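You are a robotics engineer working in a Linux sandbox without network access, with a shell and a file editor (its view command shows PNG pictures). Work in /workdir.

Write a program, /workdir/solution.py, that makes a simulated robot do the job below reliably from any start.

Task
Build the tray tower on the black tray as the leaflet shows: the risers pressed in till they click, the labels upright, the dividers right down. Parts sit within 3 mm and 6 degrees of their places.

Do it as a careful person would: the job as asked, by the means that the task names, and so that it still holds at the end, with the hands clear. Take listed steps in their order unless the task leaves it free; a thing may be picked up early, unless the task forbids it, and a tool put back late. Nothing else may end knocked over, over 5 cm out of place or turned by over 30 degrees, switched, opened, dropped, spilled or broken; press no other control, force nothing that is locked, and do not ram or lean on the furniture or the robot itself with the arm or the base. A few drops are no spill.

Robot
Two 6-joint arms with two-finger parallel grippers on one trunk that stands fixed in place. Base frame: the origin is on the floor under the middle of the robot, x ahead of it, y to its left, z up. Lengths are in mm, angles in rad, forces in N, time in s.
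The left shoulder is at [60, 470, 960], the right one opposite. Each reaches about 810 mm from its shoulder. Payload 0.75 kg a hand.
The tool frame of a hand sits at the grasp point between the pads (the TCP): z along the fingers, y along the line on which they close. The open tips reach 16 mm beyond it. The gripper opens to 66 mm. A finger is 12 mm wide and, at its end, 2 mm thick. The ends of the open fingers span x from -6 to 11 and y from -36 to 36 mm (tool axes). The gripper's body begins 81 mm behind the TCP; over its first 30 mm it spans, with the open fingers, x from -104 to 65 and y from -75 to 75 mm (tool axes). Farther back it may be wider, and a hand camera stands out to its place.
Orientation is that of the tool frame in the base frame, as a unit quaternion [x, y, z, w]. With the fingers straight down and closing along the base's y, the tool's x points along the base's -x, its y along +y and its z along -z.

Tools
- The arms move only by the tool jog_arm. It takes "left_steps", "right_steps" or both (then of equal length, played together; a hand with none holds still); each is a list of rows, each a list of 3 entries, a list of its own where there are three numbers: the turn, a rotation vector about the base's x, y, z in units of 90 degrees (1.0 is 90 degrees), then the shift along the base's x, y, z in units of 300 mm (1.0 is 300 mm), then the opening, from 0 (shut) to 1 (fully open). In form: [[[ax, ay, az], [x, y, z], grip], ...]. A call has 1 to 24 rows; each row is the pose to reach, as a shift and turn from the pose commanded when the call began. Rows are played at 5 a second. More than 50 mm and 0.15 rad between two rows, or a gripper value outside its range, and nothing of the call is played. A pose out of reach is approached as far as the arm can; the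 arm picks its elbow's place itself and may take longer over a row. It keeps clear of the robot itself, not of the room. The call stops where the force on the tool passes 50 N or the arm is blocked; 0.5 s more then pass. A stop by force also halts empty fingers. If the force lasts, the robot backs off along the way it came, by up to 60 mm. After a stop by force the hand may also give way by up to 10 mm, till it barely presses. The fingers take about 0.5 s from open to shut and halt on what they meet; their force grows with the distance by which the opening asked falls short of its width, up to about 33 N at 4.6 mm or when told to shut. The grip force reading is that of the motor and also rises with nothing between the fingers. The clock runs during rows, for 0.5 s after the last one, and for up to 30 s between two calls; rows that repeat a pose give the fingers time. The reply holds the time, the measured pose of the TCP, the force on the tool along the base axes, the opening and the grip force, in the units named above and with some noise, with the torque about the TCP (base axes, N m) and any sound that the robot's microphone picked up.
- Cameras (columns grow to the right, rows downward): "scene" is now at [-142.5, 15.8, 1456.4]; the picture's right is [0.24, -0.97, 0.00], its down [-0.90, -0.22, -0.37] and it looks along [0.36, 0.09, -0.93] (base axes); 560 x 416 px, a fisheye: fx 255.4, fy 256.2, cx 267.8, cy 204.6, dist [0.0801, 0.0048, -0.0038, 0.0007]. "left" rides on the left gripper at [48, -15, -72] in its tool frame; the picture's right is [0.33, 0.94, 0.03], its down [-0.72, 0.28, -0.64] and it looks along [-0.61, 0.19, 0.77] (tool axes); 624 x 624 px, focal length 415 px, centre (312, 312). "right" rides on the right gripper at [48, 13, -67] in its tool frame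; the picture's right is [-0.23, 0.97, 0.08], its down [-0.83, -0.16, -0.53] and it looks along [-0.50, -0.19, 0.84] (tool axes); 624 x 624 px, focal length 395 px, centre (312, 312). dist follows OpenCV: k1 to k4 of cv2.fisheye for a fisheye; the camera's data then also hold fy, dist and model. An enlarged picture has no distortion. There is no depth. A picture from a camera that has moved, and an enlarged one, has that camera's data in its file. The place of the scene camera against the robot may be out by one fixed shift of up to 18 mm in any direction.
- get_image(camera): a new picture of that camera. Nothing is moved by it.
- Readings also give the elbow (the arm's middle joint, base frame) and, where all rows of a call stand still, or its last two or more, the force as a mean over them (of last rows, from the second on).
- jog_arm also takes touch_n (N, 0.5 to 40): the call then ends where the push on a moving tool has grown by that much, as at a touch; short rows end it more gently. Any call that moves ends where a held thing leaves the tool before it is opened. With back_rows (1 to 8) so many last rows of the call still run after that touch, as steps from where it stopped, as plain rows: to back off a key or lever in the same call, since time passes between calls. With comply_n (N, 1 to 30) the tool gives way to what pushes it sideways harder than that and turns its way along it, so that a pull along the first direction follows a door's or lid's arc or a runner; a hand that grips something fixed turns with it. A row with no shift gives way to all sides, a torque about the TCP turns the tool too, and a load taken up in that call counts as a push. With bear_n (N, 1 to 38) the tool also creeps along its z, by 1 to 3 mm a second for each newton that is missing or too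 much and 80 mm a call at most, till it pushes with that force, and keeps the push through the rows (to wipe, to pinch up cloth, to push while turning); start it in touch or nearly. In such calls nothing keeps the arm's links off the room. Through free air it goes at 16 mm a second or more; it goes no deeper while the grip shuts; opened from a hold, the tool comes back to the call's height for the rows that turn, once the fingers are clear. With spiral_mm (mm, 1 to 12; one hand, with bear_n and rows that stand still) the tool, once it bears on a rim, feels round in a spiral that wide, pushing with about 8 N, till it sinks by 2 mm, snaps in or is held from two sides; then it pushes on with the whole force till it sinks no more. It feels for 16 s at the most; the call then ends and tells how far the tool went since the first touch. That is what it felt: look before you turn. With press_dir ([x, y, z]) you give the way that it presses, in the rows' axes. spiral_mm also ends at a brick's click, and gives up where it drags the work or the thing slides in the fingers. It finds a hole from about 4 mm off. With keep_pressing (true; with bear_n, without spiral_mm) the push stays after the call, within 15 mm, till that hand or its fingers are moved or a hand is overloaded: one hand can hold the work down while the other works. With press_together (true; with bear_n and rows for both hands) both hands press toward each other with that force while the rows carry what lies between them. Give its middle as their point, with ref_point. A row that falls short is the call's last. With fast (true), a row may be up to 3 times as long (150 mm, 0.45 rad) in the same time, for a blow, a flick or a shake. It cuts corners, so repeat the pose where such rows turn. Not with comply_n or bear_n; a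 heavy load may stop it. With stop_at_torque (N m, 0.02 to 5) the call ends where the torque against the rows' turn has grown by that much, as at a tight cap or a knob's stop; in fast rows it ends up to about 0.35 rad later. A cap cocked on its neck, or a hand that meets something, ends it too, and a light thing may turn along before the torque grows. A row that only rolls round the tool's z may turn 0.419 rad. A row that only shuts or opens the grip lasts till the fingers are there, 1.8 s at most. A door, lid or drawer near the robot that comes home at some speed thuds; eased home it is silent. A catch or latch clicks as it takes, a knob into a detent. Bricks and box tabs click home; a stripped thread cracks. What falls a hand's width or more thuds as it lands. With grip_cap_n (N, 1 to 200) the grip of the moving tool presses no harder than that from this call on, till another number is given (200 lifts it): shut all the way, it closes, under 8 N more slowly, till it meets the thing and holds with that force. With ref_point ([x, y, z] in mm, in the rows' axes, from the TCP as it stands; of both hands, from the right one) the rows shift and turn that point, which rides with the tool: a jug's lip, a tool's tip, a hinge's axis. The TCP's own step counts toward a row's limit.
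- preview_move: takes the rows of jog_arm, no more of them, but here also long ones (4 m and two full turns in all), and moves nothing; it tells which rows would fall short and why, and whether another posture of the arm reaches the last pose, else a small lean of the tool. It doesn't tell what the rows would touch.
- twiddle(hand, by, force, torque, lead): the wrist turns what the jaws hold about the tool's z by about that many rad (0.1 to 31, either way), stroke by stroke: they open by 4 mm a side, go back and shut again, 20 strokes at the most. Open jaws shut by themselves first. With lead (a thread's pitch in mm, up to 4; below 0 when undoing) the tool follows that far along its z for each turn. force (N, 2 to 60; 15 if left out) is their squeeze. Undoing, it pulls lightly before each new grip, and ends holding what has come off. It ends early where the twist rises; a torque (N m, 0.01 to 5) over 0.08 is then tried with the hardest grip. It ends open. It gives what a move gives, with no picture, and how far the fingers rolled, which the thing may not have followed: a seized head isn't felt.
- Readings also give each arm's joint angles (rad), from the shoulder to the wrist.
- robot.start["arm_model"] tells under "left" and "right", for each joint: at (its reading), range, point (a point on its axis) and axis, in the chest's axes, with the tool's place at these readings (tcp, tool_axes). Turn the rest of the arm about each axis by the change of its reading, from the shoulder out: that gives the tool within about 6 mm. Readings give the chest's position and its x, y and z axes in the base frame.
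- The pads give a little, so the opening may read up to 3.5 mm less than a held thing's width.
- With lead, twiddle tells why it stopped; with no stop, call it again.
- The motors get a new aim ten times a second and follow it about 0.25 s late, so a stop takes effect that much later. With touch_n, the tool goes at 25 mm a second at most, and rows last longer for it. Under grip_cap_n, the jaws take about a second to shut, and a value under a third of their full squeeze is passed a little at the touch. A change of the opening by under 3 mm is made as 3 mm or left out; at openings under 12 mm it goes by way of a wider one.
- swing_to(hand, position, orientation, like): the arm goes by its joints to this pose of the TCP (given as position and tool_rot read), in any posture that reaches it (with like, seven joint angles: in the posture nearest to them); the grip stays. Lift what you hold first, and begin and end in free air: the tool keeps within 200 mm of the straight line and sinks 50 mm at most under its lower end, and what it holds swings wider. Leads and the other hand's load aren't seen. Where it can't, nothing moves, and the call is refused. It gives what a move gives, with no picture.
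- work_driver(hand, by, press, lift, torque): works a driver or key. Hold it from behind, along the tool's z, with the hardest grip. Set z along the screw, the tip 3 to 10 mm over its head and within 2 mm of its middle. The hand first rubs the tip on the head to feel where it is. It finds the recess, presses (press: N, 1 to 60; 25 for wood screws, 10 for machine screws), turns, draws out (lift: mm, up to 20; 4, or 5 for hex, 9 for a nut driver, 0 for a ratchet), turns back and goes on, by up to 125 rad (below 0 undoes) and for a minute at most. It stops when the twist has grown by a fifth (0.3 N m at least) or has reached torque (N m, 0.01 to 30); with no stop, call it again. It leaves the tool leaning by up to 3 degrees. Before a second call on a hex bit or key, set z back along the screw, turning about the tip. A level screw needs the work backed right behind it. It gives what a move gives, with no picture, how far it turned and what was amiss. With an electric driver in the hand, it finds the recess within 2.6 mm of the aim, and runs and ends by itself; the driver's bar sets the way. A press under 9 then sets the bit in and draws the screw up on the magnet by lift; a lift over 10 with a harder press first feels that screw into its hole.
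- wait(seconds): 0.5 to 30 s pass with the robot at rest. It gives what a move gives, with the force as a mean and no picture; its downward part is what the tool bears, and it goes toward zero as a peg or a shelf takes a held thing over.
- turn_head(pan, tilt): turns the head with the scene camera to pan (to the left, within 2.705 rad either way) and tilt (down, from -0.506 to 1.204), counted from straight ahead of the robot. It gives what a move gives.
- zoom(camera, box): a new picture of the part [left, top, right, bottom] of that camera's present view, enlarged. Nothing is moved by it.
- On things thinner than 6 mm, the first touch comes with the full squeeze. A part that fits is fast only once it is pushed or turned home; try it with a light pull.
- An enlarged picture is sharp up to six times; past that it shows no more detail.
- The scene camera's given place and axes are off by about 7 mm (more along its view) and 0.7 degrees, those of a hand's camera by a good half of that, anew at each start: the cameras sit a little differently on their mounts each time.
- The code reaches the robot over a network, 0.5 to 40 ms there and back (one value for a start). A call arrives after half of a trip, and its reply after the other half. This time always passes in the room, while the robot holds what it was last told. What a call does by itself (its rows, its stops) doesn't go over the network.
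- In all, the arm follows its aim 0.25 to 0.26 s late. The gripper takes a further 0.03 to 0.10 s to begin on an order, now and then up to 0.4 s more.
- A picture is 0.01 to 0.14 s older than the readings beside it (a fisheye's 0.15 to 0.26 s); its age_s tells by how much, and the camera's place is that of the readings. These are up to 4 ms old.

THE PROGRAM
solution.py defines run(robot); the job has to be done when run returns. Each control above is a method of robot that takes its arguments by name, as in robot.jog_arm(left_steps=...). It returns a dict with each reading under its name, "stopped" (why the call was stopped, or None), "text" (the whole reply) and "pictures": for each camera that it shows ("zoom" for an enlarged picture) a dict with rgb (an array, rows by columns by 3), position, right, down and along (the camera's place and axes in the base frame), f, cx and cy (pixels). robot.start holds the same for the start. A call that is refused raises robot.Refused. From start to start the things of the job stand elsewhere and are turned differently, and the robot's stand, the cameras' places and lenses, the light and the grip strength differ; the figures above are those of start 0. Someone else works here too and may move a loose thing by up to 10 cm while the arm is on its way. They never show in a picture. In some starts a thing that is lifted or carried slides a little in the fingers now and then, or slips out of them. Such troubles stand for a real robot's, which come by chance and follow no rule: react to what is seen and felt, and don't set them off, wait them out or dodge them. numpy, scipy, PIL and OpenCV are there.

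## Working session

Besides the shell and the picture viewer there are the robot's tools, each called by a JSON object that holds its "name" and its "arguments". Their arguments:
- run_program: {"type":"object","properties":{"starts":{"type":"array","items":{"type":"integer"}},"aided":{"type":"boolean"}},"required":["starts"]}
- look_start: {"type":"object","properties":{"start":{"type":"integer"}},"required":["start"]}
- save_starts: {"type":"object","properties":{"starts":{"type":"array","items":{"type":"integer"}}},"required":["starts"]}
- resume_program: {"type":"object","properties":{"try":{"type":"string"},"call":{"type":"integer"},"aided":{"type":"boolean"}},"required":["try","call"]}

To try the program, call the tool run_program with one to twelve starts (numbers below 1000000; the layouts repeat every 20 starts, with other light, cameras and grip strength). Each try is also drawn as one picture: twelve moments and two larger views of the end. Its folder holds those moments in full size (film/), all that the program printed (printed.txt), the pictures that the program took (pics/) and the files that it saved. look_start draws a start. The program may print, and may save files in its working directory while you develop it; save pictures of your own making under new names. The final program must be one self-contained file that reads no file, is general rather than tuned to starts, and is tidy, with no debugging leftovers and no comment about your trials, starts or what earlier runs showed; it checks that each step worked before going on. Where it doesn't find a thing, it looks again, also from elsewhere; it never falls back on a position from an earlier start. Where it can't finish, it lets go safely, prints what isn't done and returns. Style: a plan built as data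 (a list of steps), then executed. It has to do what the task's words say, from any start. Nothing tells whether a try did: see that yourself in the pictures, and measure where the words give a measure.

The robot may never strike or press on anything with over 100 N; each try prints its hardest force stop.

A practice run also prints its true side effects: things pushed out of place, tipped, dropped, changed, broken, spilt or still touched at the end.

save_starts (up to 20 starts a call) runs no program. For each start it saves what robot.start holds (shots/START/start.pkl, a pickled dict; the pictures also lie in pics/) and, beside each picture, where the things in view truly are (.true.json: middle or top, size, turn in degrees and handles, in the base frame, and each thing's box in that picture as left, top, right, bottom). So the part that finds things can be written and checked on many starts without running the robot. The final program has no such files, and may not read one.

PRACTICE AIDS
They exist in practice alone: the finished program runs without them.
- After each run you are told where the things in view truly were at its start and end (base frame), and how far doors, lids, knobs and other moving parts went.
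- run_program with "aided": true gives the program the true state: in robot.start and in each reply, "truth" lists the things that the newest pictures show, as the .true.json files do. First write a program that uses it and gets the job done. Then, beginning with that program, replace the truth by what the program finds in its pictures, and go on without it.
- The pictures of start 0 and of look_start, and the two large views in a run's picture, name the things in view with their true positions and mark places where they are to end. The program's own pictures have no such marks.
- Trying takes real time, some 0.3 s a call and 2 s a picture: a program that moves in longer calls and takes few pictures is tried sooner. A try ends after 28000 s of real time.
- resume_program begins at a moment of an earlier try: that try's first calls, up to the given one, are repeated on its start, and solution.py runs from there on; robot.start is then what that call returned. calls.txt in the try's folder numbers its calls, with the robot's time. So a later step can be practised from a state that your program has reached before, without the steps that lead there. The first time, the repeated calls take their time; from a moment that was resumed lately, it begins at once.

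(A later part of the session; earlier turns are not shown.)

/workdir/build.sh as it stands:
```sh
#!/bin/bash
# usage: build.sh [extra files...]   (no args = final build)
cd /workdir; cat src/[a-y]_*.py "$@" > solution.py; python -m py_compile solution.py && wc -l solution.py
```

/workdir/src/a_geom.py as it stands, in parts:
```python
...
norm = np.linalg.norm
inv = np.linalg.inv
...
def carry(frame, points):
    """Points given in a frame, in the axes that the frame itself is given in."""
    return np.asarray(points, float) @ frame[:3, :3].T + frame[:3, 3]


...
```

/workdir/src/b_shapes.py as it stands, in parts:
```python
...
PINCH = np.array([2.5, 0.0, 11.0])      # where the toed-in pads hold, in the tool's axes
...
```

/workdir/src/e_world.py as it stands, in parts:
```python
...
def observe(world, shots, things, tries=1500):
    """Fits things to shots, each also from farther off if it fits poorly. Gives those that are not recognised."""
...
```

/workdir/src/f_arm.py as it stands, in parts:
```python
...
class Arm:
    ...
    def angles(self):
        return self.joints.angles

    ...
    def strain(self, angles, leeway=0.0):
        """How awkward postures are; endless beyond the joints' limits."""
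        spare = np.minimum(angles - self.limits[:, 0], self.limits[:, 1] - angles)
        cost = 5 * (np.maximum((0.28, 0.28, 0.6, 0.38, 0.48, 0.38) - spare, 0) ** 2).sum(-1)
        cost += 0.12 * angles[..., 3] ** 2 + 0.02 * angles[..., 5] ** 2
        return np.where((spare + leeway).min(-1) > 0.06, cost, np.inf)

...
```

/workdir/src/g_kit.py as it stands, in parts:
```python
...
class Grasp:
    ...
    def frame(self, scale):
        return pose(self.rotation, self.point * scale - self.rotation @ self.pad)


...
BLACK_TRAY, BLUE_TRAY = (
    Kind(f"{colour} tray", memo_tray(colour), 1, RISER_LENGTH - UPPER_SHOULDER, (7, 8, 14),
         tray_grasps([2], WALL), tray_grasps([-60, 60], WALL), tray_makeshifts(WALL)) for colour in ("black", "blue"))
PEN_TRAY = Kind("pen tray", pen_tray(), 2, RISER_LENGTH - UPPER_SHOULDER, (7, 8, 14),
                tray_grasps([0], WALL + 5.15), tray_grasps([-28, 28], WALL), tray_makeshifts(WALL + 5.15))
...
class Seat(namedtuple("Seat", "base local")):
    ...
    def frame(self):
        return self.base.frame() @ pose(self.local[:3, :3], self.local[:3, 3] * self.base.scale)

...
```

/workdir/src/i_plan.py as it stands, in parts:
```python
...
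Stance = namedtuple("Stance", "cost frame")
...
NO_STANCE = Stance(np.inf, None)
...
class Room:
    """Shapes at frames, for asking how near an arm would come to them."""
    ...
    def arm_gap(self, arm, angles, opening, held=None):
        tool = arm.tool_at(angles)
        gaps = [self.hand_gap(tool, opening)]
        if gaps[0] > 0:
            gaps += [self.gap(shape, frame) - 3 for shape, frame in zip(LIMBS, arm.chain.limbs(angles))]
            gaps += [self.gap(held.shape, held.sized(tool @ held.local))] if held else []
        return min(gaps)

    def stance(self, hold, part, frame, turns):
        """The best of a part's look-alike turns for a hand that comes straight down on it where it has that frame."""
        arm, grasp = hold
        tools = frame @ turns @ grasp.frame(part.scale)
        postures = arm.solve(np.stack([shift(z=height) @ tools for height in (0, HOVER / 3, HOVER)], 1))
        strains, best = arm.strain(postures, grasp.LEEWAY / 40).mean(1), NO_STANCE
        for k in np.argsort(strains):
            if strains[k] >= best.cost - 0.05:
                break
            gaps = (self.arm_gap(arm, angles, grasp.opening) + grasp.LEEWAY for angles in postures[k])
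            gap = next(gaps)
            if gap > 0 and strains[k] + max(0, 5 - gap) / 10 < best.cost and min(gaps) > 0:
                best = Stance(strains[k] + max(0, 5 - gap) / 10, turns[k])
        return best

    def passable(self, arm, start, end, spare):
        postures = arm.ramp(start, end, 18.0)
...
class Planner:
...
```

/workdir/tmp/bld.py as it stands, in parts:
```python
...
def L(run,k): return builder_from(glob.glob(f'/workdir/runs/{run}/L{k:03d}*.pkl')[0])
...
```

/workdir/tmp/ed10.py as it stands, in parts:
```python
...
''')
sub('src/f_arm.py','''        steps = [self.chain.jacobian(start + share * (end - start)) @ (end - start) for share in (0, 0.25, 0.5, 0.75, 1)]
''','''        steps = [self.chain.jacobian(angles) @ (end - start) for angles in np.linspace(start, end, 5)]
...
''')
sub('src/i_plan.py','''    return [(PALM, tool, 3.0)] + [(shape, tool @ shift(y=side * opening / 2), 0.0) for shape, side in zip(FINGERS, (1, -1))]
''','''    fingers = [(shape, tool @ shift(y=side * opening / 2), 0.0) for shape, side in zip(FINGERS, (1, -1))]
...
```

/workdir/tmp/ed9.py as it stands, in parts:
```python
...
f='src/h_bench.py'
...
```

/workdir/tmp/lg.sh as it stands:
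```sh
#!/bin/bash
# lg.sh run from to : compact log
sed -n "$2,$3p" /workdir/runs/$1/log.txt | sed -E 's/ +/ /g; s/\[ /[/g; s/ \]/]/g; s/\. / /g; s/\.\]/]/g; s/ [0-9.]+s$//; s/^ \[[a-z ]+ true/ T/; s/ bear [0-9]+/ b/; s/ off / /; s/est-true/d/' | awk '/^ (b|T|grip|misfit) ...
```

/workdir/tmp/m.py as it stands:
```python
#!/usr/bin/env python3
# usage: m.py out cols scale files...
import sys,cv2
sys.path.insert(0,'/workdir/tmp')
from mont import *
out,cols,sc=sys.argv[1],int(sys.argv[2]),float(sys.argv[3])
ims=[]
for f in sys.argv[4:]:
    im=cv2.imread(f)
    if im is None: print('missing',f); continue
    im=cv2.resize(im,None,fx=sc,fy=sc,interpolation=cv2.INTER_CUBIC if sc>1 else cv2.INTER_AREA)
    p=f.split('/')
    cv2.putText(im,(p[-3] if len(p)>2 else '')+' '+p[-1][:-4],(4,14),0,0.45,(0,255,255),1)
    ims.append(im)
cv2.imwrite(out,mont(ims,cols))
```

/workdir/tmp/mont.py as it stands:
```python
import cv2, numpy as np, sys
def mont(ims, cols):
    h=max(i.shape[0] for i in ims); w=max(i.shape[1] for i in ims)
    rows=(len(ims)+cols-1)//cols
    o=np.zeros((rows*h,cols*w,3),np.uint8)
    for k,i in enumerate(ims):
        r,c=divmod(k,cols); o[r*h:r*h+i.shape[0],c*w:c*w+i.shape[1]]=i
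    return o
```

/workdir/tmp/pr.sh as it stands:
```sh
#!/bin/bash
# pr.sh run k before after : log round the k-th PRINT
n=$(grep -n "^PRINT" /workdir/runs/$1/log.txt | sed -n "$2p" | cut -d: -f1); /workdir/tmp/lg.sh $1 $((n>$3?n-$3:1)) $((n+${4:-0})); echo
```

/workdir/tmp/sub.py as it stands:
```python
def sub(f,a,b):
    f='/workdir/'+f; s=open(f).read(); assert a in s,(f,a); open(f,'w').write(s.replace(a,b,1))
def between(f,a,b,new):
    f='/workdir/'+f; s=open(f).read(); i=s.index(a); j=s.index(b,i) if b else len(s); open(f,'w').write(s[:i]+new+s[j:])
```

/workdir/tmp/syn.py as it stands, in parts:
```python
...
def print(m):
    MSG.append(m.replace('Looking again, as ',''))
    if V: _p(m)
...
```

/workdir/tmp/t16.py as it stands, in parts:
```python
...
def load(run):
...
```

```bash
cd /workdir/tmp; export OMP_NUM_THREADS=1 OPENBLAS_NUM_THREADS=1; pkill -f syn.py; cat /tmp/s2.txt /tmp/s3.txt | grep -c OK;  cat /tmp/s2.txt /tmp/s3.txt | grep -v OK | cut -c1-160; cat > ed13.py <<'EOF'
from sub import *
sub('src/f_arm.py','''        """How awkward postures are; endless beyond the joints' limits."""''','''        """How awkward postures are; endless next to the joints' limits but for a leeway, which costs dear."""''')
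sub('src/f_arm.py','''        cost += 0.12 * angles[..., 3] ** 2 + 0.02 * angles[..., 5] ** 2
''','''        cost += 0.12 * angles[..., 3] ** 2 + 0.02 * angles[..., 5] ** 2 + 200 * np.maximum(0.06 - spare, 0).sum(-1)
''')
between('src/i_plan.py','''            gaps = (self.arm_gap(arm, angles, grasp.opening) + grasp.LEEWAY''','''        return best

    def passable''','''            gaps = (self.arm_gap(arm, angles, grasp.opening) for angles in postures[k])
            gap = next(gaps)
            cost = strains[k] + max(0, 5 - gap) / 10 + max(0, -gap)
            if gap > -grasp.LEEWAY and cost < best.cost and min(gaps) > -grasp.LEEWAY:
                best = Stance(cost, turns[k])
''')
EOF
python ed13.py; cd ..; ./build.sh; cd tmp; cp /tmp/s2.txt /tmp/old2.txt; cp /tmp/s3.txt /tmp/old3.txt; (nohup python syn.py 100 200 > /tmp/s2.txt 2>&1 &); (nohup python syn.py 300 400 -p > /tmp/s3.txt 2>&1 &); sleep 560; paste <(cut -c1-60 /tmp/s2.txt) <(head -$(wc -l < /tmp/s2.txt) /tmp/old2.txt | sed 's/.*moved//' | cut -c1-20); grep -v OK /tmp/s3.txt | cut -c1-160
```

```text
70
108 lay 0 [ 539. -146.] -10 moved 0 ho 0 10s {'the green label does not go into its seat.': 10, 'Giving up, as the green label could not be fitted.': 1, 'Not fi
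2359 solution.py
100 lay 13 [529. -96.] 22 moved 0 ho 6 51s OK	 0 ho 6 47s OK
101 lay 5 [464.  48.] -17 moved 0 ho 1 20s OK	 0 ho 1 19s OK
102 lay 7 [526.  59.] 4 moved 0 ho 4 27s OK	 0 ho 4 26s OK
103 lay 7 [ 450. -148.] -17 moved 0 ho 3 37s OK	 0 ho 3 35s OK
104 lay 14 [425. -40.] -3 moved 0 ho 0 15s OK	 0 ho 0 15s OK
105 lay 4 [518.  33.] -8 moved 0 ho 2 47s OK	 0 ho 2 45s OK
106 lay 17 [403. -86.] -2 moved 0 ho 1 24s OK	 0 ho 1 24s OK
107 lay 1 [496. -34.] 0 moved 0 ho 5 37s OK	 0 ho 5 36s OK
108 lay 0 [ 539. -146.] -10 moved 0 ho 8 70s OK	 0 ho 0 10s {'the gr
109 lay 9 [596.  38.] 4 moved 45 ho 7 38s OK	 45 ho 7 38s OK
110 lay 10 [506.  27.] -6 moved 0 ho 1 23s OK	 0 ho 1 22s OK
111 lay 2 [395.  51.] -32 moved 0 ho 1 22s OK	 0 ho 1 21s OK
112 lay 2 [502.  60.] -30 moved 0 ho 2 27s OK	 0 ho 2 27s OK
113 lay 5 [ 406. -138.] -12 moved 0 ho 2 36s OK	 0 ho 2 37s OK
114 lay 2 [404. -54.] -20 moved 0 ho 0 11s OK	 0 ho 0 11s OK
115 lay 12 [397.   1.] -5 moved 0 ho 0 12s OK	 0 ho 0 12s OK
```

```bash
while pgrep -f "syn.py [0-9]" >/dev/null; do sleep 20; done; cat /tmp/s2.txt /tmp/s3.txt | grep -c OK;  cat /tmp/s2.txt /tmp/s3.txt | grep -v OK | cut -c1-170
```

```text
Still running in the background as job /tmp/bash_jobs.1000/b4b1de8fba9e (pid 13300).
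```

```bash
sleep 570; cat /tmp/s2.txt /tmp/s3.txt | grep -c OK;  cat /tmp/s2.txt /tmp/s3.txt | grep -v OK | cut -c1-170
```

```text
141
```

```bash
sleep 570
```

```text
(no output)
```

```bash
sleep 570; cat /tmp/s2.txt /tmp/s3.txt | grep -c OK;  cat /tmp/s2.txt /tmp/s3.txt | grep -v OK | cut -c1-170
```

```text
194
```

```bash
cd /workdir; export OMP_NUM_THREADS=1 OPENBLAS_NUM_THREADS=1; cat /tmp/s2.txt /tmp/s3.txt | grep -c OK;  cat /tmp/s2.txt /tmp/s3.txt | grep -v OK | cut -c1-170; pkill -f "python3.13 syn.py"; cat > exp/back.py <<'EOF'

# harness: trays are picked by their back wall wherever that can be planned
BACK=[False]; _stance=Room.stance; _route=Planner.route
def _st(s,hold,part,frame,turns):
    if BACK[0] and hold.grasp in part.kind.grasps and norm(frame-part.frame())<5: return NO_STANCE
    return _stance(s,hold,part,frame,turns)
def _ro(s,part,place):
    if part.kind in (BLUE_TRAY,PEN_TRAY) and not part.lifted:
        BACK[0]=True
        try: o=_route(s,part,place)
        finally: BACK[0]=False
        if o[1]: return o
    return _route(s,part,place)
Room.stance=_st; Planner.route=_ro
EOF
./build.sh src/z_dev.py exp/back.py; cp -r src bak/src_025; cd tmp; (python smoke.py 3 2>&1 | tail -2 & python smoke.py 16 2>&1 | tail -2; wait); grep -h "^>.*tray" /tmp/smoke3/log.txt /tmp/smoke16/log.txt | grep -v let_go
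```

```text
195
2487 solution.py
The tower is built.
calls 355 real 44
The tower is built.
calls 389 real 56
> 111 0.0 r27 pick blue tray r0@[117.   0.  13.]
> 118 0.0 r27 hand_over blue tray r-0@[117.  -0.  13.] l10f@[ 2. 87. 13.]
> 219 0.0 r32 pick pen tray l0@[114.   0.  13.]
> 224 0.0 r33 hand_over pen tray l-0@[114.   0.  13.] r0f@[ 0. 84. 13.]
> 128 0.0 r35 pick blue tray l0@[117.   0.  13.]
> 133 0.0 r36 hand_over blue tray l-0@[117.  -0.  13.] r10f@[  2. -87.  13.]
> 238 0.0 r42 pick pen tray r0@[114.   0.  13.]
> 245 0.0 r43 hand_over pen tray r0@[114.  -0.  13.] l20f@[ 0. 84. 13.]
```

{"name": "run_program", "arguments": {"starts": [316,317,318,319,323,326,327,330]}}

```text
start 316: the program ran to its end; ended at 942 s after 832 calls; force stops 0; side effects: none; picture: runs/025_start316/film.png
truly, at the start (base frame, mm): memo tray middle [486.0, -11.0, 775.0], turned -80.0 degrees; memo tray middle [442.0, 226.0, 775.0], turned -85.0 degrees; pen tray middle [552.0, -231.0, 771.0], turned -80.0 degrees; label plate middle [336.0, 449.0, 775.0], turned 137.0 degrees; label plate middle [311.0, 422.0, 775.0], turned 137.0 degrees; long divider middle [665.0, -353.0, 775.0], turned 28.0 degrees; short divider middle [675.0, -373.0, 775.0], turned 28.0 degrees; short divider middle [686.0, -392.0, 775.0], turned 28.0 degrees; short divider middle [696.0, -412.0, 775.0], turned 28.0 degrees; tray riser middle [469.0, 460.0, 799.0], turned 61.0 degrees; tray riser middle [493.0, 434.0, 799.0], turned 164.0 degrees; label holder middle [323.0, 436.0, 763.0], turned -43.0 degrees; oblong stamp middle [344.0, 566.0, 787.0], turned -48.0 degrees; round stamp middle [412.0, 565.0, 787.0], turned -68.0 degrees; riser holder middle [522.0,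 485.0, 768.0], turned -48.0 degrees; oblong stamp middle [401.0, 638.0, 787.0], turned -30.0 degrees
truly, at the end (base frame, mm): memo tray middle [482.0, -6.0, 775.0], turned -81.0 degrees; memo tray middle [481.0, -6.0, 855.0], turned -82.0 degrees; pen tray middle [484.0, -6.0, 932.0], turned 98.0 degrees; label plate middle [374.0, -22.0, 773.0], turned -81.0 degrees; label plate middle [373.0, -22.0, 854.0], turned -81.0 degrees; long divider middle [483.0, -6.0, 934.0], turned 8.0 degrees; short divider middle [432.0, -14.0, 934.0], turned 98.0 degrees; short divider middle [535.0, 1.0, 934.0], turned 98.0 degrees; short divider middle [484.0, -7.0, 934.0], turned 98.0 degrees; tray riser middle [419.0, -105.0, 892.0], turned 130.0 degrees; tray riser middle [551.0, 94.0, 812.0], turned 95.0 degrees; tray riser middle [393.0, 70.0, 893.0], turned 128.0 degrees; tray riser middle [550.0, 93.0, 892.0], turned -66.0 degrees; tray riser middle [393.0, 71.0, 812.0], turned 80.0 degrees; round stamp middle [240.0, 662.0, 787.0], turned -85.0 degrees; oblong stamp middle [293.0, 696.0, 787.0], turned -81.0 degrees
The tower is built.
calls 832 real 1253

start 317: the program ran to its end; ended at 864 s after 782 calls; force stops 0; side effects: none; picture: runs/025_start317/film.png
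truly, at the start (base frame, mm): memo tray middle [416.0, 32.0, 768.0], turned -93.0 degrees; memo tray middle [396.0, -211.0, 768.0], turned 85.0 degrees; pen tray middle [504.0, 273.0, 764.0], turned 99.0 degrees; label plate middle [478.0, 467.0, 768.0], turned 110.0 degrees; label plate middle [442.0, 454.0, 768.0], turned 110.0 degrees; long divider middle [408.0, -347.0, 768.0], turned -12.0 degrees; short divider middle [404.0, -369.0, 768.0], turned -12.0 degrees; short divider middle [399.0, -392.0, 768.0], turned -12.0 degrees; short divider middle [394.0, -414.0, 768.0], turned -12.0 degrees; tray riser middle [581.0, 450.0, 792.0], turned 12.0 degrees; tray riser middle [619.0, 448.0, 792.0], turned 30.0 degrees; tray riser middle [658.0, 446.0, 792.0], turned 68.0 degrees; tray riser middle [579.0, 414.0, 792.0], turned -110.0 degrees; tray riser middle [617.0, 412.0, 792.0], turned 87.0 degrees; tray riser middle [656.0, 410.0, 792.0], turned 157.0 degrees; tray riser middle [694.0, 408.0, 792.0], turned 154.0 degrees
truly, at the end (base frame, mm): memo tray middle [417.0, 26.0, 768.0], turned -91.0 degrees; memo tray middle [417.0, 26.0, 850.0], turned -91.0 degrees; pen tray middle [420.0, 26.0, 929.0], turned -91.0 degrees; label plate middle [305.0, 28.0, 766.0], turned 89.0 degrees; label plate middle [305.0, 29.0, 848.0], turned 89.0 degrees; long divider middle [420.0, 26.0, 931.0], turned 179.0 degrees; short divider middle [473.0, 25.0, 931.0], turned -91.0 degrees; short divider middle [366.0, 27.0, 931.0], turned -91.0 degrees; short divider middle [420.0, 26.0, 931.0], turned -91.0 degrees; tray riser middle [337.0, -63.0, 805.0], turned -50.0 degrees; tray riser middle [500.0, -66.0, 888.0], turned 81.0 degrees; tray riser middle [500.0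, -66.0, 805.0], turned 67.0 degrees; tray riser middle [341.0, 119.0, 805.0], turned -157.0 degrees; tray riser middle [503.0, 115.0, 888.0], turned 55.0 degrees; tray riser middle [337.0, -63.0, 888.0], turned 95.0 degrees; tray riser middle [340.0, 118.0, 888.0], turned 92.0 degrees
The tower is built.
calls 782 real 1292

start 318: the program ran to its end; ended at 927 s after 840 calls; force stops 0; side effects: none; picture: runs/025_start318/film.png
truly, at the start (base frame, mm): memo tray middle [411.0, -24.0, 770.0], turned -104.0 degrees; memo tray middle [444.0, 212.0, 770.0], turned -97.0 degrees; pen tray middle [428.0, -285.0, 766.0], turned -87.0 degrees; label plate middle [338.0, 412.0, 770.0], turned 118.0 degrees; label plate middle [373.0, 430.0, 770.0], turned 118.0 degrees; long divider middle [421.0, -438.0, 770.0], turned -14.0 degrees; short divider middle [415.0, -461.0, 770.0], turned -14.0 degrees; short divider middle [410.0, -484.0, 770.0], turned -14.0 degrees; short divider middle [404.0, -506.0, 770.0], turned -14.0 degrees; tray riser middle [483.0, 382.0, 795.0], turned -53.0 degrees; tray riser middle [522.0, 383.0, 795.0], turned 123.0 degrees; tray riser middle [561.0, 384.0, 795.0], turned -130.0 degrees; tray riser middle [600.0, 385.0, 795.0], turned -39.0 degrees; tray riser middle [484.0, 345.0, 795.0], turned -150.0 degrees; tray riser middle [523.0, 346.0, 795.0], turned 92.0 degrees; tray riser middle [562.0, 347.0, 795.0], turned 92.0 degrees
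truly, at the end (base frame, mm): memo tray middle [414.0, -20.0, 770.0], turned -103.0 degrees; memo tray middle [414.0, -20.0, 854.0], turned -103.0 degrees; pen tray middle [417.0, -21.0, 934.0], turned 77.0 degrees; label plate middle [303.0, 5.0, 768.0], turned 77.0 degrees; label plate middle [303.0, 5.0, 852.0], turned 77.0 degrees; long divider middle [417.0, -21.0, 936.0], turned 167.0 degrees; short divider middle [364.0, -9.0, 936.0], turned -103.0 degrees; short divider middle [418.0, -21.0, 936.0], turned -103.0 degrees; short divider middle [470.0, -33.0, 936.0], turned -103.0 degrees; tray riser middle [477.0, -129.0, 892.0], turned 145.0 degrees; tray riser middle [357.0, 88.0, 892.0], turned 81.0 degrees; tray riser middle [316.0, -92.0, 892.0], turned 127.0 degrees; tray riser middle [315.0, -92.0, 808.0], turned -92.0 degrees; tray riser middle [477.0, -129.0, 808.0], turned 79.0 degrees; tray riser middle [356.0, 88.0, 808.0], turned 47.0 degrees; tray riser middle [518.0, 51.0, 808.0], turned -145.0 degrees
The tower is built.
calls 840 real 1352

start 319: the program ran to its end; ended at 1270 s after 1029 calls; force stops 1, the hardest at 50 N; side effects: none; picture: runs/025_start319/film.png
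truly, at the start (base frame, mm): memo tray middle [575.0, -43.0, 776.0], turned -79.0 degrees; memo tray middle [530.0, 178.0, 776.0], turned -73.0 degrees; pen tray middle [557.0, -278.0, 772.0], turned -74.0 degrees; label plate middle [324.0, 329.0, 776.0], turned -95.0 degrees; label plate middle [362.0, 325.0, 776.0], turned -95.0 degrees; long divider middle [691.0, -408.0, 776.0], turned 177.0 degrees; short divider middle [689.0, -431.0, 776.0], turned 177.0 degrees; short divider middle [688.0, -454.0, 776.0], turned 177.0 degrees; short divider middle [687.0, -478.0, 776.0], turned 177.0 degrees; tray riser middle [439.0, 375.0, 801.0], turned 170.0 degrees; tray riser middle [478.0, 378.0, 801.0], turned -155.0 degrees; tray riser middle [517.0, 382.0, 801.0], turned 158.0 degrees; tray riser middle [555.0, 385.0, 801.0], turned 50.0 degrees; tray riser middle [417.0, 346.0, 801.0], turned 104.0 degrees; tray riser middle [481.0, 341.0, 801.0], turned -73.0 degrees; tray riser middle [520.0, 345.0, 801.0], turned 88.0 degrees
truly, at the end (base frame, mm): memo tray middle [542.0, -46.0, 776.0], turned -59.0 degrees; memo tray middle [541.0, -46.0, 860.0], turned -59.0 degrees; pen tray middle [545.0, -45.0, 940.0], turned -59.0 degrees; label plate middle [444.0, -105.0, 774.0], turned 121.0 degrees; label plate middle [444.0, -105.0, 858.0], turned 121.0 degrees; long divider middle [545.0, -45.0, 942.0], turned -149.0 degrees; short divider middle [592.0, -17.0, 942.0], turned -59.0 degrees; short divider middle [545.0, -45.0, 942.0], turned -59.0 degrees; short divider middle [498.0, -73.0, 942.0], turned -60.0 degrees; tray riser middle [520.0, -166.0, 898.0], turned 35.0 degrees; tray riser middle [426.0, -8.0, 898.0], turned -158.0 degrees; tray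 riser middle [521.0, -166.0, 815.0], turned 98.0 degrees; tray riser middle [426.0, -8.0, 815.0], turned -2.0 degrees; tray riser middle [568.0, 77.0, 815.0], turned -54.0 degrees; tray riser middle [568.0, 77.0, 898.0], turned 148.0 degrees; round stamp middle [242.0, 755.0, 788.0], turned -49.0 degrees
Looking again, as the right arm was stopped: stopped in row 4 (right hand): the force on the tool passed its limit at 50 N (the readings are from after the stop); the commanded pose is now the measured one.
The tower is built.
calls 1029 real 1719

start 323: the program ran to its end; ended at 937 s after 840 calls; force stops 0; side effects: none; picture: runs/025_start323/film.png
truly, at the start (base frame, mm): memo tray middle [432.0, -38.0, 768.0], turned -102.0 degrees; memo tray middle [342.0, -261.0, 768.0], turned 79.0 degrees; pen tray middle [444.0, 194.0, 764.0], turned 94.0 degrees; label plate middle [410.0, 364.0, 768.0], turned 62.0 degrees; label plate middle [443.0, 347.0, 768.0], turned 62.0 degrees; long divider middle [344.0, -413.0, 768.0], turned -12.0 degrees; short divider middle [340.0, -435.0, 768.0], turned -12.0 degrees; short divider middle [335.0, -457.0, 768.0], turned -12.0 degrees; short divider middle [331.0, -479.0, 768.0], turned -12.0 degrees; tray riser middle [524.0, 429.0, 791.0], turned 27.0 degrees; tray riser middle [554.0, 407.0, 791.0], turned -70.0 degrees; tray riser middle [584.0, 386.0, 791.0], turned 97.0 degrees; tray riser middle [614.0, 364.0, 791.0], turned -32.0 degrees; tray riser middle [504.0, 400.0, 791.0], turned 39.0 degrees; tray riser middle [534.0, 379.0, 791.0], turned 147.0 degrees; tray riser middle [564.0, 357.0, 791.0], turned 55.0 degrees
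truly, at the end (base frame, mm): memo tray middle [432.0, -39.0, 768.0], turned -103.0 degrees; memo tray middle [431.0, -39.0, 847.0], turned -102.0 degrees; pen tray middle [434.0, -40.0, 923.0], turned 78.0 degrees; label plate middle [326.0, -15.0, 766.0], turned -103.0 degrees; label plate middle [326.0, -15.0, 845.0], turned -102.0 degrees; long divider middle [434.0, -40.0, 925.0], turned 168.0 degrees; short divider middle [383.0, -29.0, 925.0], turned -103.0 degrees; short divider middle [434.0, -40.0, 925.0], turned -102.0 degrees; short divider middle [484.0, -51.0, 925.0], turned -102.0 degrees; tray riser middle [376.0, 63.0, 884.0], turned -16.0 degrees; tray riser middle [530.0, 29.0, 884.0], turned 99.0 degrees; tray riser middle [492.0, -142.0, 884.0], turned -109.0 degrees; tray riser middle [492.0, -142.0, 804.0], turned -49.0 degrees; round stamp middle [411.0, 644.0, 780.0], turned -42.0 degrees; oblong stamp middle [383.0, 570.0, 780.0], turned -122.0 degrees; oblong stamp middle [460.0, 761.0, 780.0], turned -56.0 degrees
Looking again, as the pen tray has slipped out of the fingers.
The tower is built.
calls 840 real 1379

start 326: the program ran to its end; ended at 1210 s after 1019 calls; force stops 0; side effects: none; picture: runs/025_start326/film.png
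truly, at the start (base frame, mm): memo tray middle [373.0, -68.0, 767.0], turned -94.0 degrees; memo tray middle [370.0, -311.0, 767.0], turned 78.0 degrees; pen tray middle [464.0, 160.0, 763.0], turned 73.0 degrees; label plate middle [375.0, 368.0, 767.0], turned 58.0 degrees; label plate middle [341.0, 390.0, 767.0], turned 58.0 degrees; long divider middle [387.0, -467.0, 767.0], turned -15.0 degrees; short divider middle [381.0, -490.0, 767.0], turned -15.0 degrees; short divider middle [375.0, -514.0, 767.0], turned -15.0 degrees; short divider middle [369.0, -537.0, 767.0], turned -15.0 degrees; tray riser middle [558.0, 374.0, 792.0], turned -116.0 degrees; tray riser middle [625.0, 365.0, 793.0], turned 70.0 degrees; tray riser middle [665.0, 359.0, 793.0], turned -166.0 degrees; tray riser middle [705.0, 353.0, 793.0], turned -104.0 degrees; tray riser middle [579.0, 333.0, 793.0], turned -165.0 degrees; tray riser middle [619.0, 327.0, 793.0], turned 81.0 degrees; tray riser middle [659.0, 321.0, 793.0], turned 108.0 degrees
truly, at the end (base frame, mm): memo tray middle [372.0, -63.0, 767.0], turned -95.0 degrees; memo tray middle [372.0, -64.0, 854.0], turned -95.0 degrees; pen tray middle [375.0, -64.0, 937.0], turned 85.0 degrees; label plate middle [255.0, -53.0, 765.0], turned -95.0 degrees; label plate middle [255.0, -53.0, 852.0], turned 85.0 degrees; long divider middle [375.0, -64.0, 939.0], turned -5.0 degrees; short divider middle [431.0, -69.0, 939.0], turned -95.0 degrees; short divider middle [375.0, -64.0, 939.0], turned 85.0 degrees; short divider middle [319.0, -58.0, 939.0], turned 85.0 degrees; tray riser middle [452.0, -167.0, 894.0], turned -141.0 degrees; tray riser middle [470.0, 23.0, 894.0], turned 74.0 degrees; oblong stamp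 middle [342.0, 656.0, 778.0], turned -51.0 degrees; round stamp middle [367.0, 765.0, 778.0], turned -63.0 degrees; round stamp middle [390.0, 613.0, 778.0], turned -94.0 degrees; oblong stamp middle [339.0, 550.0, 778.0], turned -134.0 degrees; round stamp middle [476.0, 684.0, 778.0], turned -69.0 degrees
Looking again, as the green label is not where it was thought to be.
Looking again, as no riser is to be seen.
The tower is built.
calls 1019 real 1785

start 327: the program ran to its end; ended at 1204 s after 915 calls; force stops 0; side effects: none; picture: runs/025_start327/film.png
truly, at the start (base frame, mm): memo tray middle [533.0, -168.0, 772.0], turned -102.0 degrees; memo tray middle [468.0, -386.0, 772.0], turned 82.0 degrees; pen tray middle [545.0, 107.0, 768.0], turned 71.0 degrees; label plate middle [482.0, 307.0, 772.0], turned 100.0 degrees; label plate middle [521.0, 314.0, 772.0], turned 100.0 degrees; long divider middle [547.0, -542.0, 772.0], turned -15.0 degrees; short divider middle [540.0, -565.0, 772.0], turned -15.0 degrees; short divider middle [534.0, -588.0, 772.0], turned -15.0 degrees; short divider middle [527.0, -611.0, 772.0], turned -15.0 degrees; tray riser middle [597.0, 291.0, 797.0], turned -13.0 degrees; tray riser middle [636.0, 297.0, 797.0], turned -49.0 degrees; tray riser middle [675.0, 304.0, 797.0], turned -151.0 degrees; tray riser middle [715.0, 310.0, 797.0], turned -128.0 degrees; tray riser middle [603.0, 254.0, 797.0], turned 14.0 degrees; tray riser middle [721.0, 273.0, 797.0], turned 39.0 degrees; oblong stamp middle [493.0, 595.0, 783.0], turned -50.0 degrees
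truly, at the end (base frame, mm): memo tray middle [534.0, -164.0, 772.0], turned -102.0 degrees; memo tray middle [534.0, -164.0, 857.0], turned -102.0 degrees; pen tray middle [536.0, -165.0, 938.0], turned 78.0 degrees; label plate middle [421.0, -139.0, 770.0], turned -102.0 degrees; label plate middle [421.0, -139.0, 855.0], turned -102.0 degrees; long divider middle [536.0, -165.0, 940.0], turned -12.0 degrees; short divider middle [536.0, -165.0, 940.0], turned 78.0 degrees; short divider middle [483.0, -153.0, 940.0], turned 78.0 degrees; short divider middle [590.0, -177.0, 940.0], turned -102.0 degrees; tray riser middle [599.0, -274.0, 896.0], turned -121.0 degrees; tray riser middle [434.0, -238.0, 896.0], turned 10.0 degrees; tray riser middle [639.0, -91.0, 896.0], turned 157.0 degrees; tray riser middle [474.0, -55.0, 896.0], turned 11.0 degrees
The tower is built.
calls 915 real 1694

start 330: the program ran to its end; ended at 1020 s after 943 calls; force stops 0; side effects: none; picture: runs/025_start330/film.png
truly, at the start (base frame, mm): memo tray middle [457.0, 81.0, 768.0], turned -77.0 degrees; memo tray middle [461.0, -159.0, 768.0], turned 94.0 degrees; pen tray middle [421.0, 310.0, 764.0], turned 98.0 degrees; label plate middle [313.0, 499.0, 768.0], turned 79.0 degrees; label plate middle [353.0, 492.0, 768.0], turned 79.0 degrees; long divider middle [575.0, -283.0, 768.0], turned 14.0 degrees; short divider middle [581.0, -307.0, 768.0], turned 14.0 degrees; short divider middle [587.0, -330.0, 768.0], turned 14.0 degrees; short divider middle [593.0, -353.0, 768.0], turned 14.0 degrees; tray riser middle [422.0, 544.0, 794.0], turned 76.0 degrees; tray riser middle [499.0, 519.0, 794.0], turned 59.0 degrees; tray riser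 middle [537.0, 507.0, 794.0], turned 72.0 degrees; tray riser middle [410.0, 508.0, 794.0], turned 98.0 degrees; tray riser middle [448.0, 495.0, 794.0], turned 173.0 degrees; tray riser middle [487.0, 483.0, 794.0], turned 44.0 degrees; tray riser middle [525.0, 470.0, 794.0], turned 27.0 degrees
truly, at the end (base frame, mm): memo tray middle [456.0, 80.0, 768.0], turned -77.0 degrees; memo tray middle [456.0, 80.0, 855.0], turned -77.0 degrees; pen tray middle [459.0, 80.0, 937.0], turned 103.0 degrees; label plate middle [342.0, 54.0, 766.0], turned -77.0 degrees; label plate middle [342.0, 53.0, 853.0], turned -77.0 degrees; long divider middle [459.0, 80.0, 939.0], turned 13.0 degrees; short divider middle [514.0, 92.0, 939.0], turned 103.0 degrees; short divider middle [459.0, 80.0, 939.0], turned 103.0 degrees; short divider middle [404.0, 68.0, 939.0], turned 103.0 degrees; tray riser middle [397.0, -31.0, 895.0], turned 59.0 degrees; tray riser middle [521.0, 192.0, 895.0], turned -170.0 degrees; tray riser middle [563.0, 7.0, 895.0], turned 131.0 degrees; tray riser middle [355.0, 154.0, 895.0], turned 51.0 degrees; tray riser middle [355.0, 154.0, 808.0], turned 125.0 degrees; tray riser middle [521.0, 192.0, 808.0], turned 12.0 degrees; tray riser middle [397.0, -31.0, 808.0], turned -22.0 degrees
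The tower is built.
calls 943 real 1523
```

```bash
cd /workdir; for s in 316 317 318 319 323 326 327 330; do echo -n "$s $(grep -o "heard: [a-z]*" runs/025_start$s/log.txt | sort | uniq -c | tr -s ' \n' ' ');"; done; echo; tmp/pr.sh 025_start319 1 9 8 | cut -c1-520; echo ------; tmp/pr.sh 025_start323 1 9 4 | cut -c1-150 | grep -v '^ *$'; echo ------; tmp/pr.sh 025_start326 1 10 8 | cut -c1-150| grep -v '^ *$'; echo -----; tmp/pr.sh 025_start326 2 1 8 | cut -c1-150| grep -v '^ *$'
```

```text
316  8 heard: snap ;317  8 heard: snap ;318  8 heard: snap ;319  8 heard: snap ;323  8 heard: snap ;326  8 heard: snap ;327  8 heard: snap ;330  8 heard: snap ;

> 47 86.0 r90 hunt
= 47 86.0 r95 do black tray[546.47 -47.26 0] misfit [30 0 0] rise 0.0 lean 0.0;
> 47 86.0 r96 pick black tray r30@[2 -87 13]
 L011 53 |x|=1.5 bla:2323/0.81
 
 L012 56 |x|=0.3 bla:2303/0.82 WIDE
 
 ! 59 111.2 jog_arm stopped in row 4 (right hand): the force on the tool passed its limit at 50 N (the readings are from after the stop); the commanded pose is now the measured one ['stopped in row 4 (right hand): the force on the tool passed its limit at 50 N (the readings are from after the stop); the commanded pose is now the measured one']
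PRINT 59 Looking again, as the right arm was stopped: stopped in row 4 (right hand): the force on the tool passed its limit at 50 N (the readings are from after the stop); the commanded pose is now the measured one.
> 59 111.2 r120 recover black tray
> 71 120.7 r133 hunt misfit [37.6 24 0] rise 0.0 lean 0.0;
> 71 120.7 r133 pick black tray r30@[2 -87 13]
 L013 75 |x|=0.6 bla:2494/0.84
 
 L014 78 |x|=1.5 bla:2345/0.83
 
------
 misfit [0.1 0.1 -0.1] rise -0.1 lean 0.3;
= 565 614.0 r796 do pen tray[0 0 86.4]
> 565 614.0 r798 pick pen tray l0@[114 0 13]
 L094 568 |x|=1.9 pen:4188/0.90
 L095 571 |x|=1.2 pen:4385/0.86
  grip 0 w 7.0 31.1;
 ! 577 629.0 jog_arm stopped in row 8 (left hand): the held thing left the tool; the commanded pose is now the measured one ['stopped in row 8 (left h
PRINT 577 Looking again, as the pen tray has slipped out of the fingers.
> 577 629.0 r811 recover pen tray grip 20.85 w 21.0 0.1;
> 588 635.5 r822 hunt grip 66.0 w 66.0 0.1;
------
 misfit [0.2 0.3 4.8] rise 8.1 lean 6.2; b 0N [1 0 2.9] F2 ; b 1N [1.2 -1.1 1.1] F2.9 ; b 2N [1.5 -1.4 0.9] F9.9 ; b 4N [1.4 -1.3 0.9] F6.5 ; b 5N [1.
> 110 209.8 r225 let_go left green label grip 16.0 w 16.0 0.1;
 L021 114 |x|=2.6 gre:587/0.46 bla:2490/0.74 WIDE FAILED
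PRINT 114 Looking again, as the green label is not where it was thought to be.
> 114 213.3 r229 recover green label
 find green label True [248 -60 770] lean 0
 find riser False [705 303 786] lean 3
 find riser False [705 303 786] lean 3
> 127 223.3 r244 hunt
> 127 223.3 r244 pick green label r0@[0 0 23]
 L022 131 |x|=0.5 gre:301/0.93
-----
= 671 809.8 r1080 do riser[-85.1 94.55 22]
PRINT 671 Looking again, as no riser is to be seen.
> 671 809.8 r1080 recover riser
 find riser False [705 303 786] lean 3
 find riser False [705 303 786] lean 3
> 681 815.5 r1093 hunt grip 66.0 w 65.5 0.1;
 fallen L104 riser False
 fallen L105 riser False
 fallen L106 riser True [689 264 755]
```

```bash
cd /workdir; python tmp/m.py /tmp/v.png 2 0.45 runs/025_start319/L011*.jpg runs/025_start319/L012*.jpg runs/025_start326/L020*.jpg runs/025_start326/L021*.jpg; grep -n "riser" runs/025_start326/log.txt | head -20 | cut -c1-100; sed -n 50,60p runs/025_start319/calls.txt | tr '\n' ';'
```

```text
11:    find riser True [554. 347. 798.] lean 0 0.0s
12:    find riser True [594. 341. 798.] lean 0 0.0s
13:    find riser True [600. 379. 798.] lean 0 0.1s
14:    find riser True [635. 336. 798.] lean 0 0.1s
15:    find riser True [640. 374. 798.] lean 0 0.1s
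16:    find riser True [680. 368. 798.] lean 0 0.1s
17:    find riser True [531. 388. 798.] lean 0 0.3s
18:    find riser False [ 0.  0. 38.] lean 0 0.2s
21:    find riser False [ 0.  0. 38.] lean 0 1.4s
39:    fallen L011 riser False 10.9s
40:    fallen L012 riser False 9.4s
41:    fallen L013 riser False 15.7s
42:    fallen L014 riser True [705. 303. 786.]  8.4s
77:    find riser False [705. 303. 786.] lean 3 0.2s
78:    find riser False [705. 303. 786.] lean 3 0.2s
115:= 170 263.2 r285 do riser[ 85.1  -94.55  22.  ]
116:> 170 263.2 r286 pick riser l49f@[ 0.  0. 57.]
150:> 214 318.3 r342 let_go left riser
155:= 218 321.3 r345 do riser[85.1  94.55 22.  ]
156:> 218 321.3 r345 pick riser l14@[ 0.  0. 57.]
50 102.7 s jog_arm;51 105.0 s jog_arm;52 105.0 s get_image;53 105.1 s zoom;54 106.6 s jog_arm;55 106.6 s get_image;56 106.6 s zoom;57 108.7 s jog_arm;58 110.0 s jog_arm;59 111.2 s jog_arm;60 112.8 s jog_arm;
```

View /tmp/v.png

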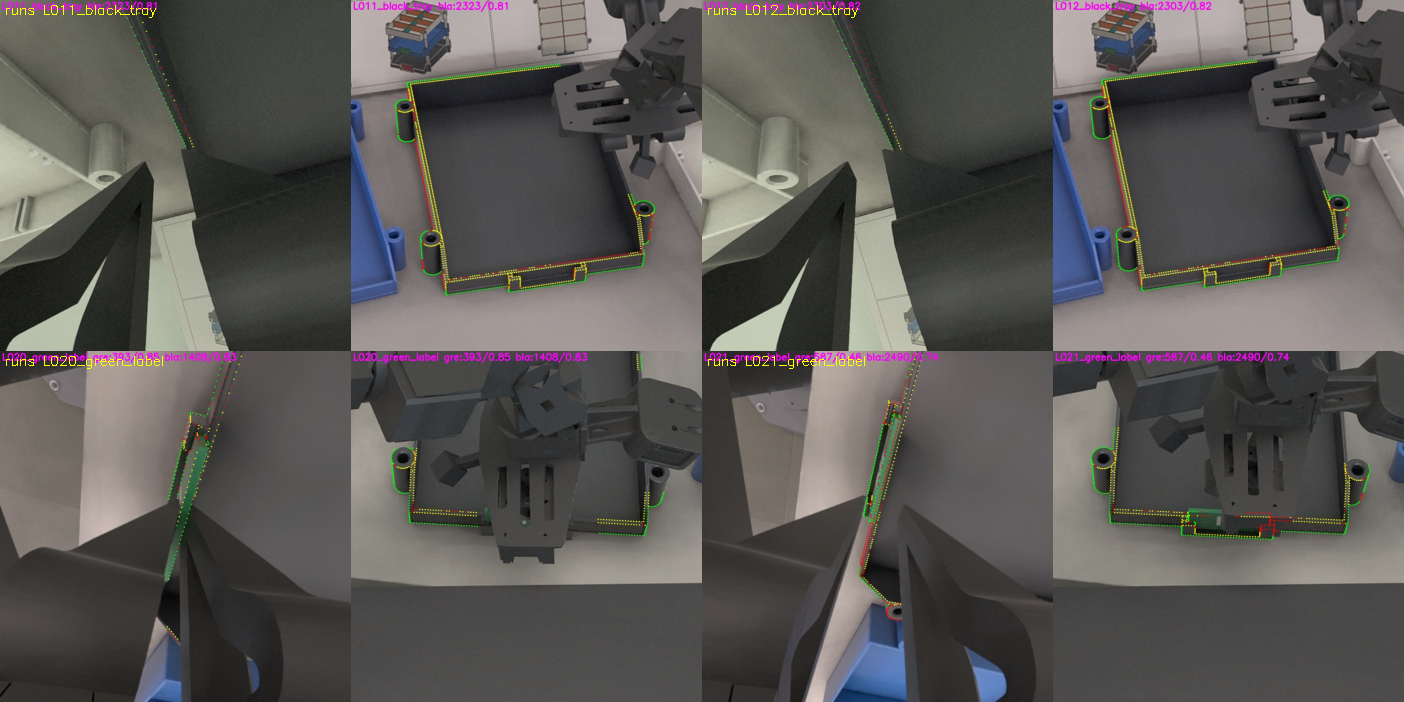

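```bash
cd /workdir; grep -E "^ +L0(0|1[0-4])|calib" runs/025_start319/log.txt | cut -c1-80; python - <<'EOF'
import cv2,glob,numpy as np
ims=[cv2.imread(glob.glob(f'/workdir/runs/025_start319/L0{k}*.jpg')[0])[:440,150:590] for k in(11,12,13)]
ims=[np.uint8(np.clip(i*2.0,0,255)) for i in ims]
d='/workdir/runs/025_start326/'
Z=sorted(glob.glob(d+'pics/*_zoom.png'),key=lambda f:int(f.split('/')[-1].split('_')[0]))
import pickle
r=[cv2.resize(cv2.imread(Z[1])[100:380,200:480],(440,440),interpolation=cv2.INTER_CUBIC)]
for k in('014','106'):
    D=pickle.load(open(glob.glob(d+f'L{k}*.pkl')[0],'rb')); r.append(cv2.resize(cv2.imdecode(D['shots'][0]['png'],1)[:,:,::-1],(440,440)))
cv2.imwrite('/tmp/v.png',np.vstack([np.hstack(ims),np.uint8(255*(np.hstack(r)/255.)**.7)]))
EOF
```

```text
> 16 14.8 r44 calibrate right
   L001 22 |x|=1.7 pen:3800/0.87   0.7s
   L002 24 |x|=2.4 pen:3753/0.92   0.3s
   L003 26 |x|=1.7 pen:3532/0.93   0.5s
   L004 28 |x|=1.0 bla:1587/0.95   0.5s
   L005 30 |x|=1.1 bla:2136/0.73   0.8s
> 30 54.0 r65 calibrate left
   L006 38 |x|=1.6 blu:1677/0.95   0.4s
   L007 40 |x|=1.0 blu:1869/0.96   0.4s
   L008 42 |x|=2.1 blu:1938/0.96   0.3s
   L009 44 |x|=1.3 bla:1514/0.87   0.7s
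   L010 47 |x|=0.9 bla:2461/0.83   0.6s
   L011 53 |x|=1.5 bla:2323/0.81   0.7s
   L012 56 |x|=0.3 bla:2303/0.82 WIDE  1.1s
   L013 75 |x|=0.6 bla:2494/0.84   0.3s
   L014 78 |x|=1.5 bla:2345/0.83   0.7s
```

View /tmp/v.png

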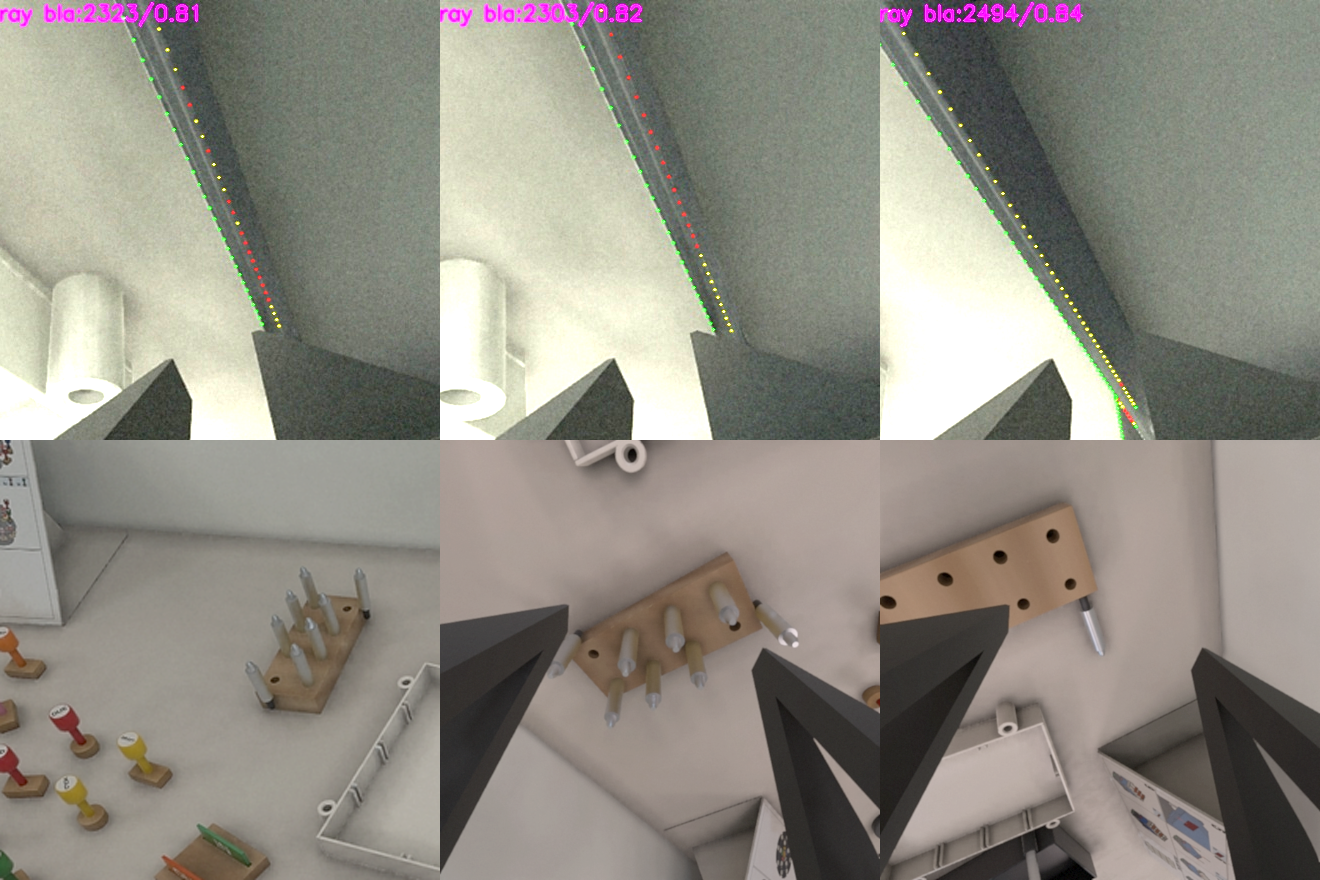

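```bash
cd /workdir/tmp; export OMP_NUM_THREADS=1 OPENBLAS_NUM_THREADS=1; cat > t48.py <<'EOF'
from bld import *
np.set_printoptions(precision=1,suppress=True,linewidth=200)
for k in(11,12,13,14):
    B=L('025_start319',k); a=B.arms[1]; t=B.bench.tower
    f=lambda: carry(inv(t.frame())@a.hand.frame(),PINCH)-np.array([2,-86.65,13])*t.scale
    b=f(); observe(B.world,B.shots,B.seen); print(k,b,f(),t.frame()[:3,3],(a.angles*1000).round())
M=pickle.load(open('/workdir/runs/025_start319/moves.pkl','rb')); c=a.chain
for m in M:
    if 48<=m['n']<=60 and m['h']=='right': print(m['n'],m['rows'],'q0',(m['q0']*1e3).round(),'aim-q',((m['a1']-m['q1'])*1e3).round(),'dq',((m['q1']-m['q0'])*1e3).round(),'F',m['F'])
EOF
python t48.py
```

```text
11 [-5.  -8.  30.7] [ -5.  -11.9  30.6] [576.3 -43.9 759.7] [ 610.  855. 1142. -283.  722.  661.]
12 [ 8.9 -5.  26.4] [  0.8 -13.3  26.2] [581.2 -33.8 759.7] [ 609.  901. 1079. -284.  703.  670.]
13 [-4.6  1.  32.4] [-5.1  0.6 32.1] [584.4 -23.2 759.6] [ 641.  949.  950. -236.  808.  612.]
14 [ 0.3 -3.4 16.3] [ 0.1 -3.8 16.4] [584.4 -22.9 759.3] [ 631.  987.  933. -238.  783.  617.]
51 33 q0 [-1065.  -428.  1877.    93.  1394.  -135.] aim-q [  7.   8. -43.  22.  16. -13.] dq [1675. 1284. -734. -375. -672.  797.] F [-8.4 -6.6  2.9]
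54 3 q0 [ 610.  855. 1142. -283.  722.  661.] aim-q [ 14.  18.  18.  -2. -14.  17.] dq [ -1.  46. -63.  -1. -19.   9.] F [-10.2  -9.3  10. ]
57 5 q0 [ 609.  901. 1079. -284.  703.  670.] aim-q [ 21.  40.  -3.   9.   5. -15.] dq [  0.  45. -60.   1.  -2.  19.] F [-13.4 -13.6  22.2]
58 4 q0 [ 610.  946. 1019. -283.  702.  689.] aim-q [21. 38. 17.  4.  0. -5.] dq [ -0.   2.  -5.   5.   4. -14.] F [-16.3 -18.   32.5]
60 5 q0 [ 609.  954. 1004. -274.  710.  658.] aim-q [ -0. -14.  -6.   1.   3.  -3.] dq [  5. -98. 151. -10.  11.   7.] F [11.1  7.5 -5.6]
```

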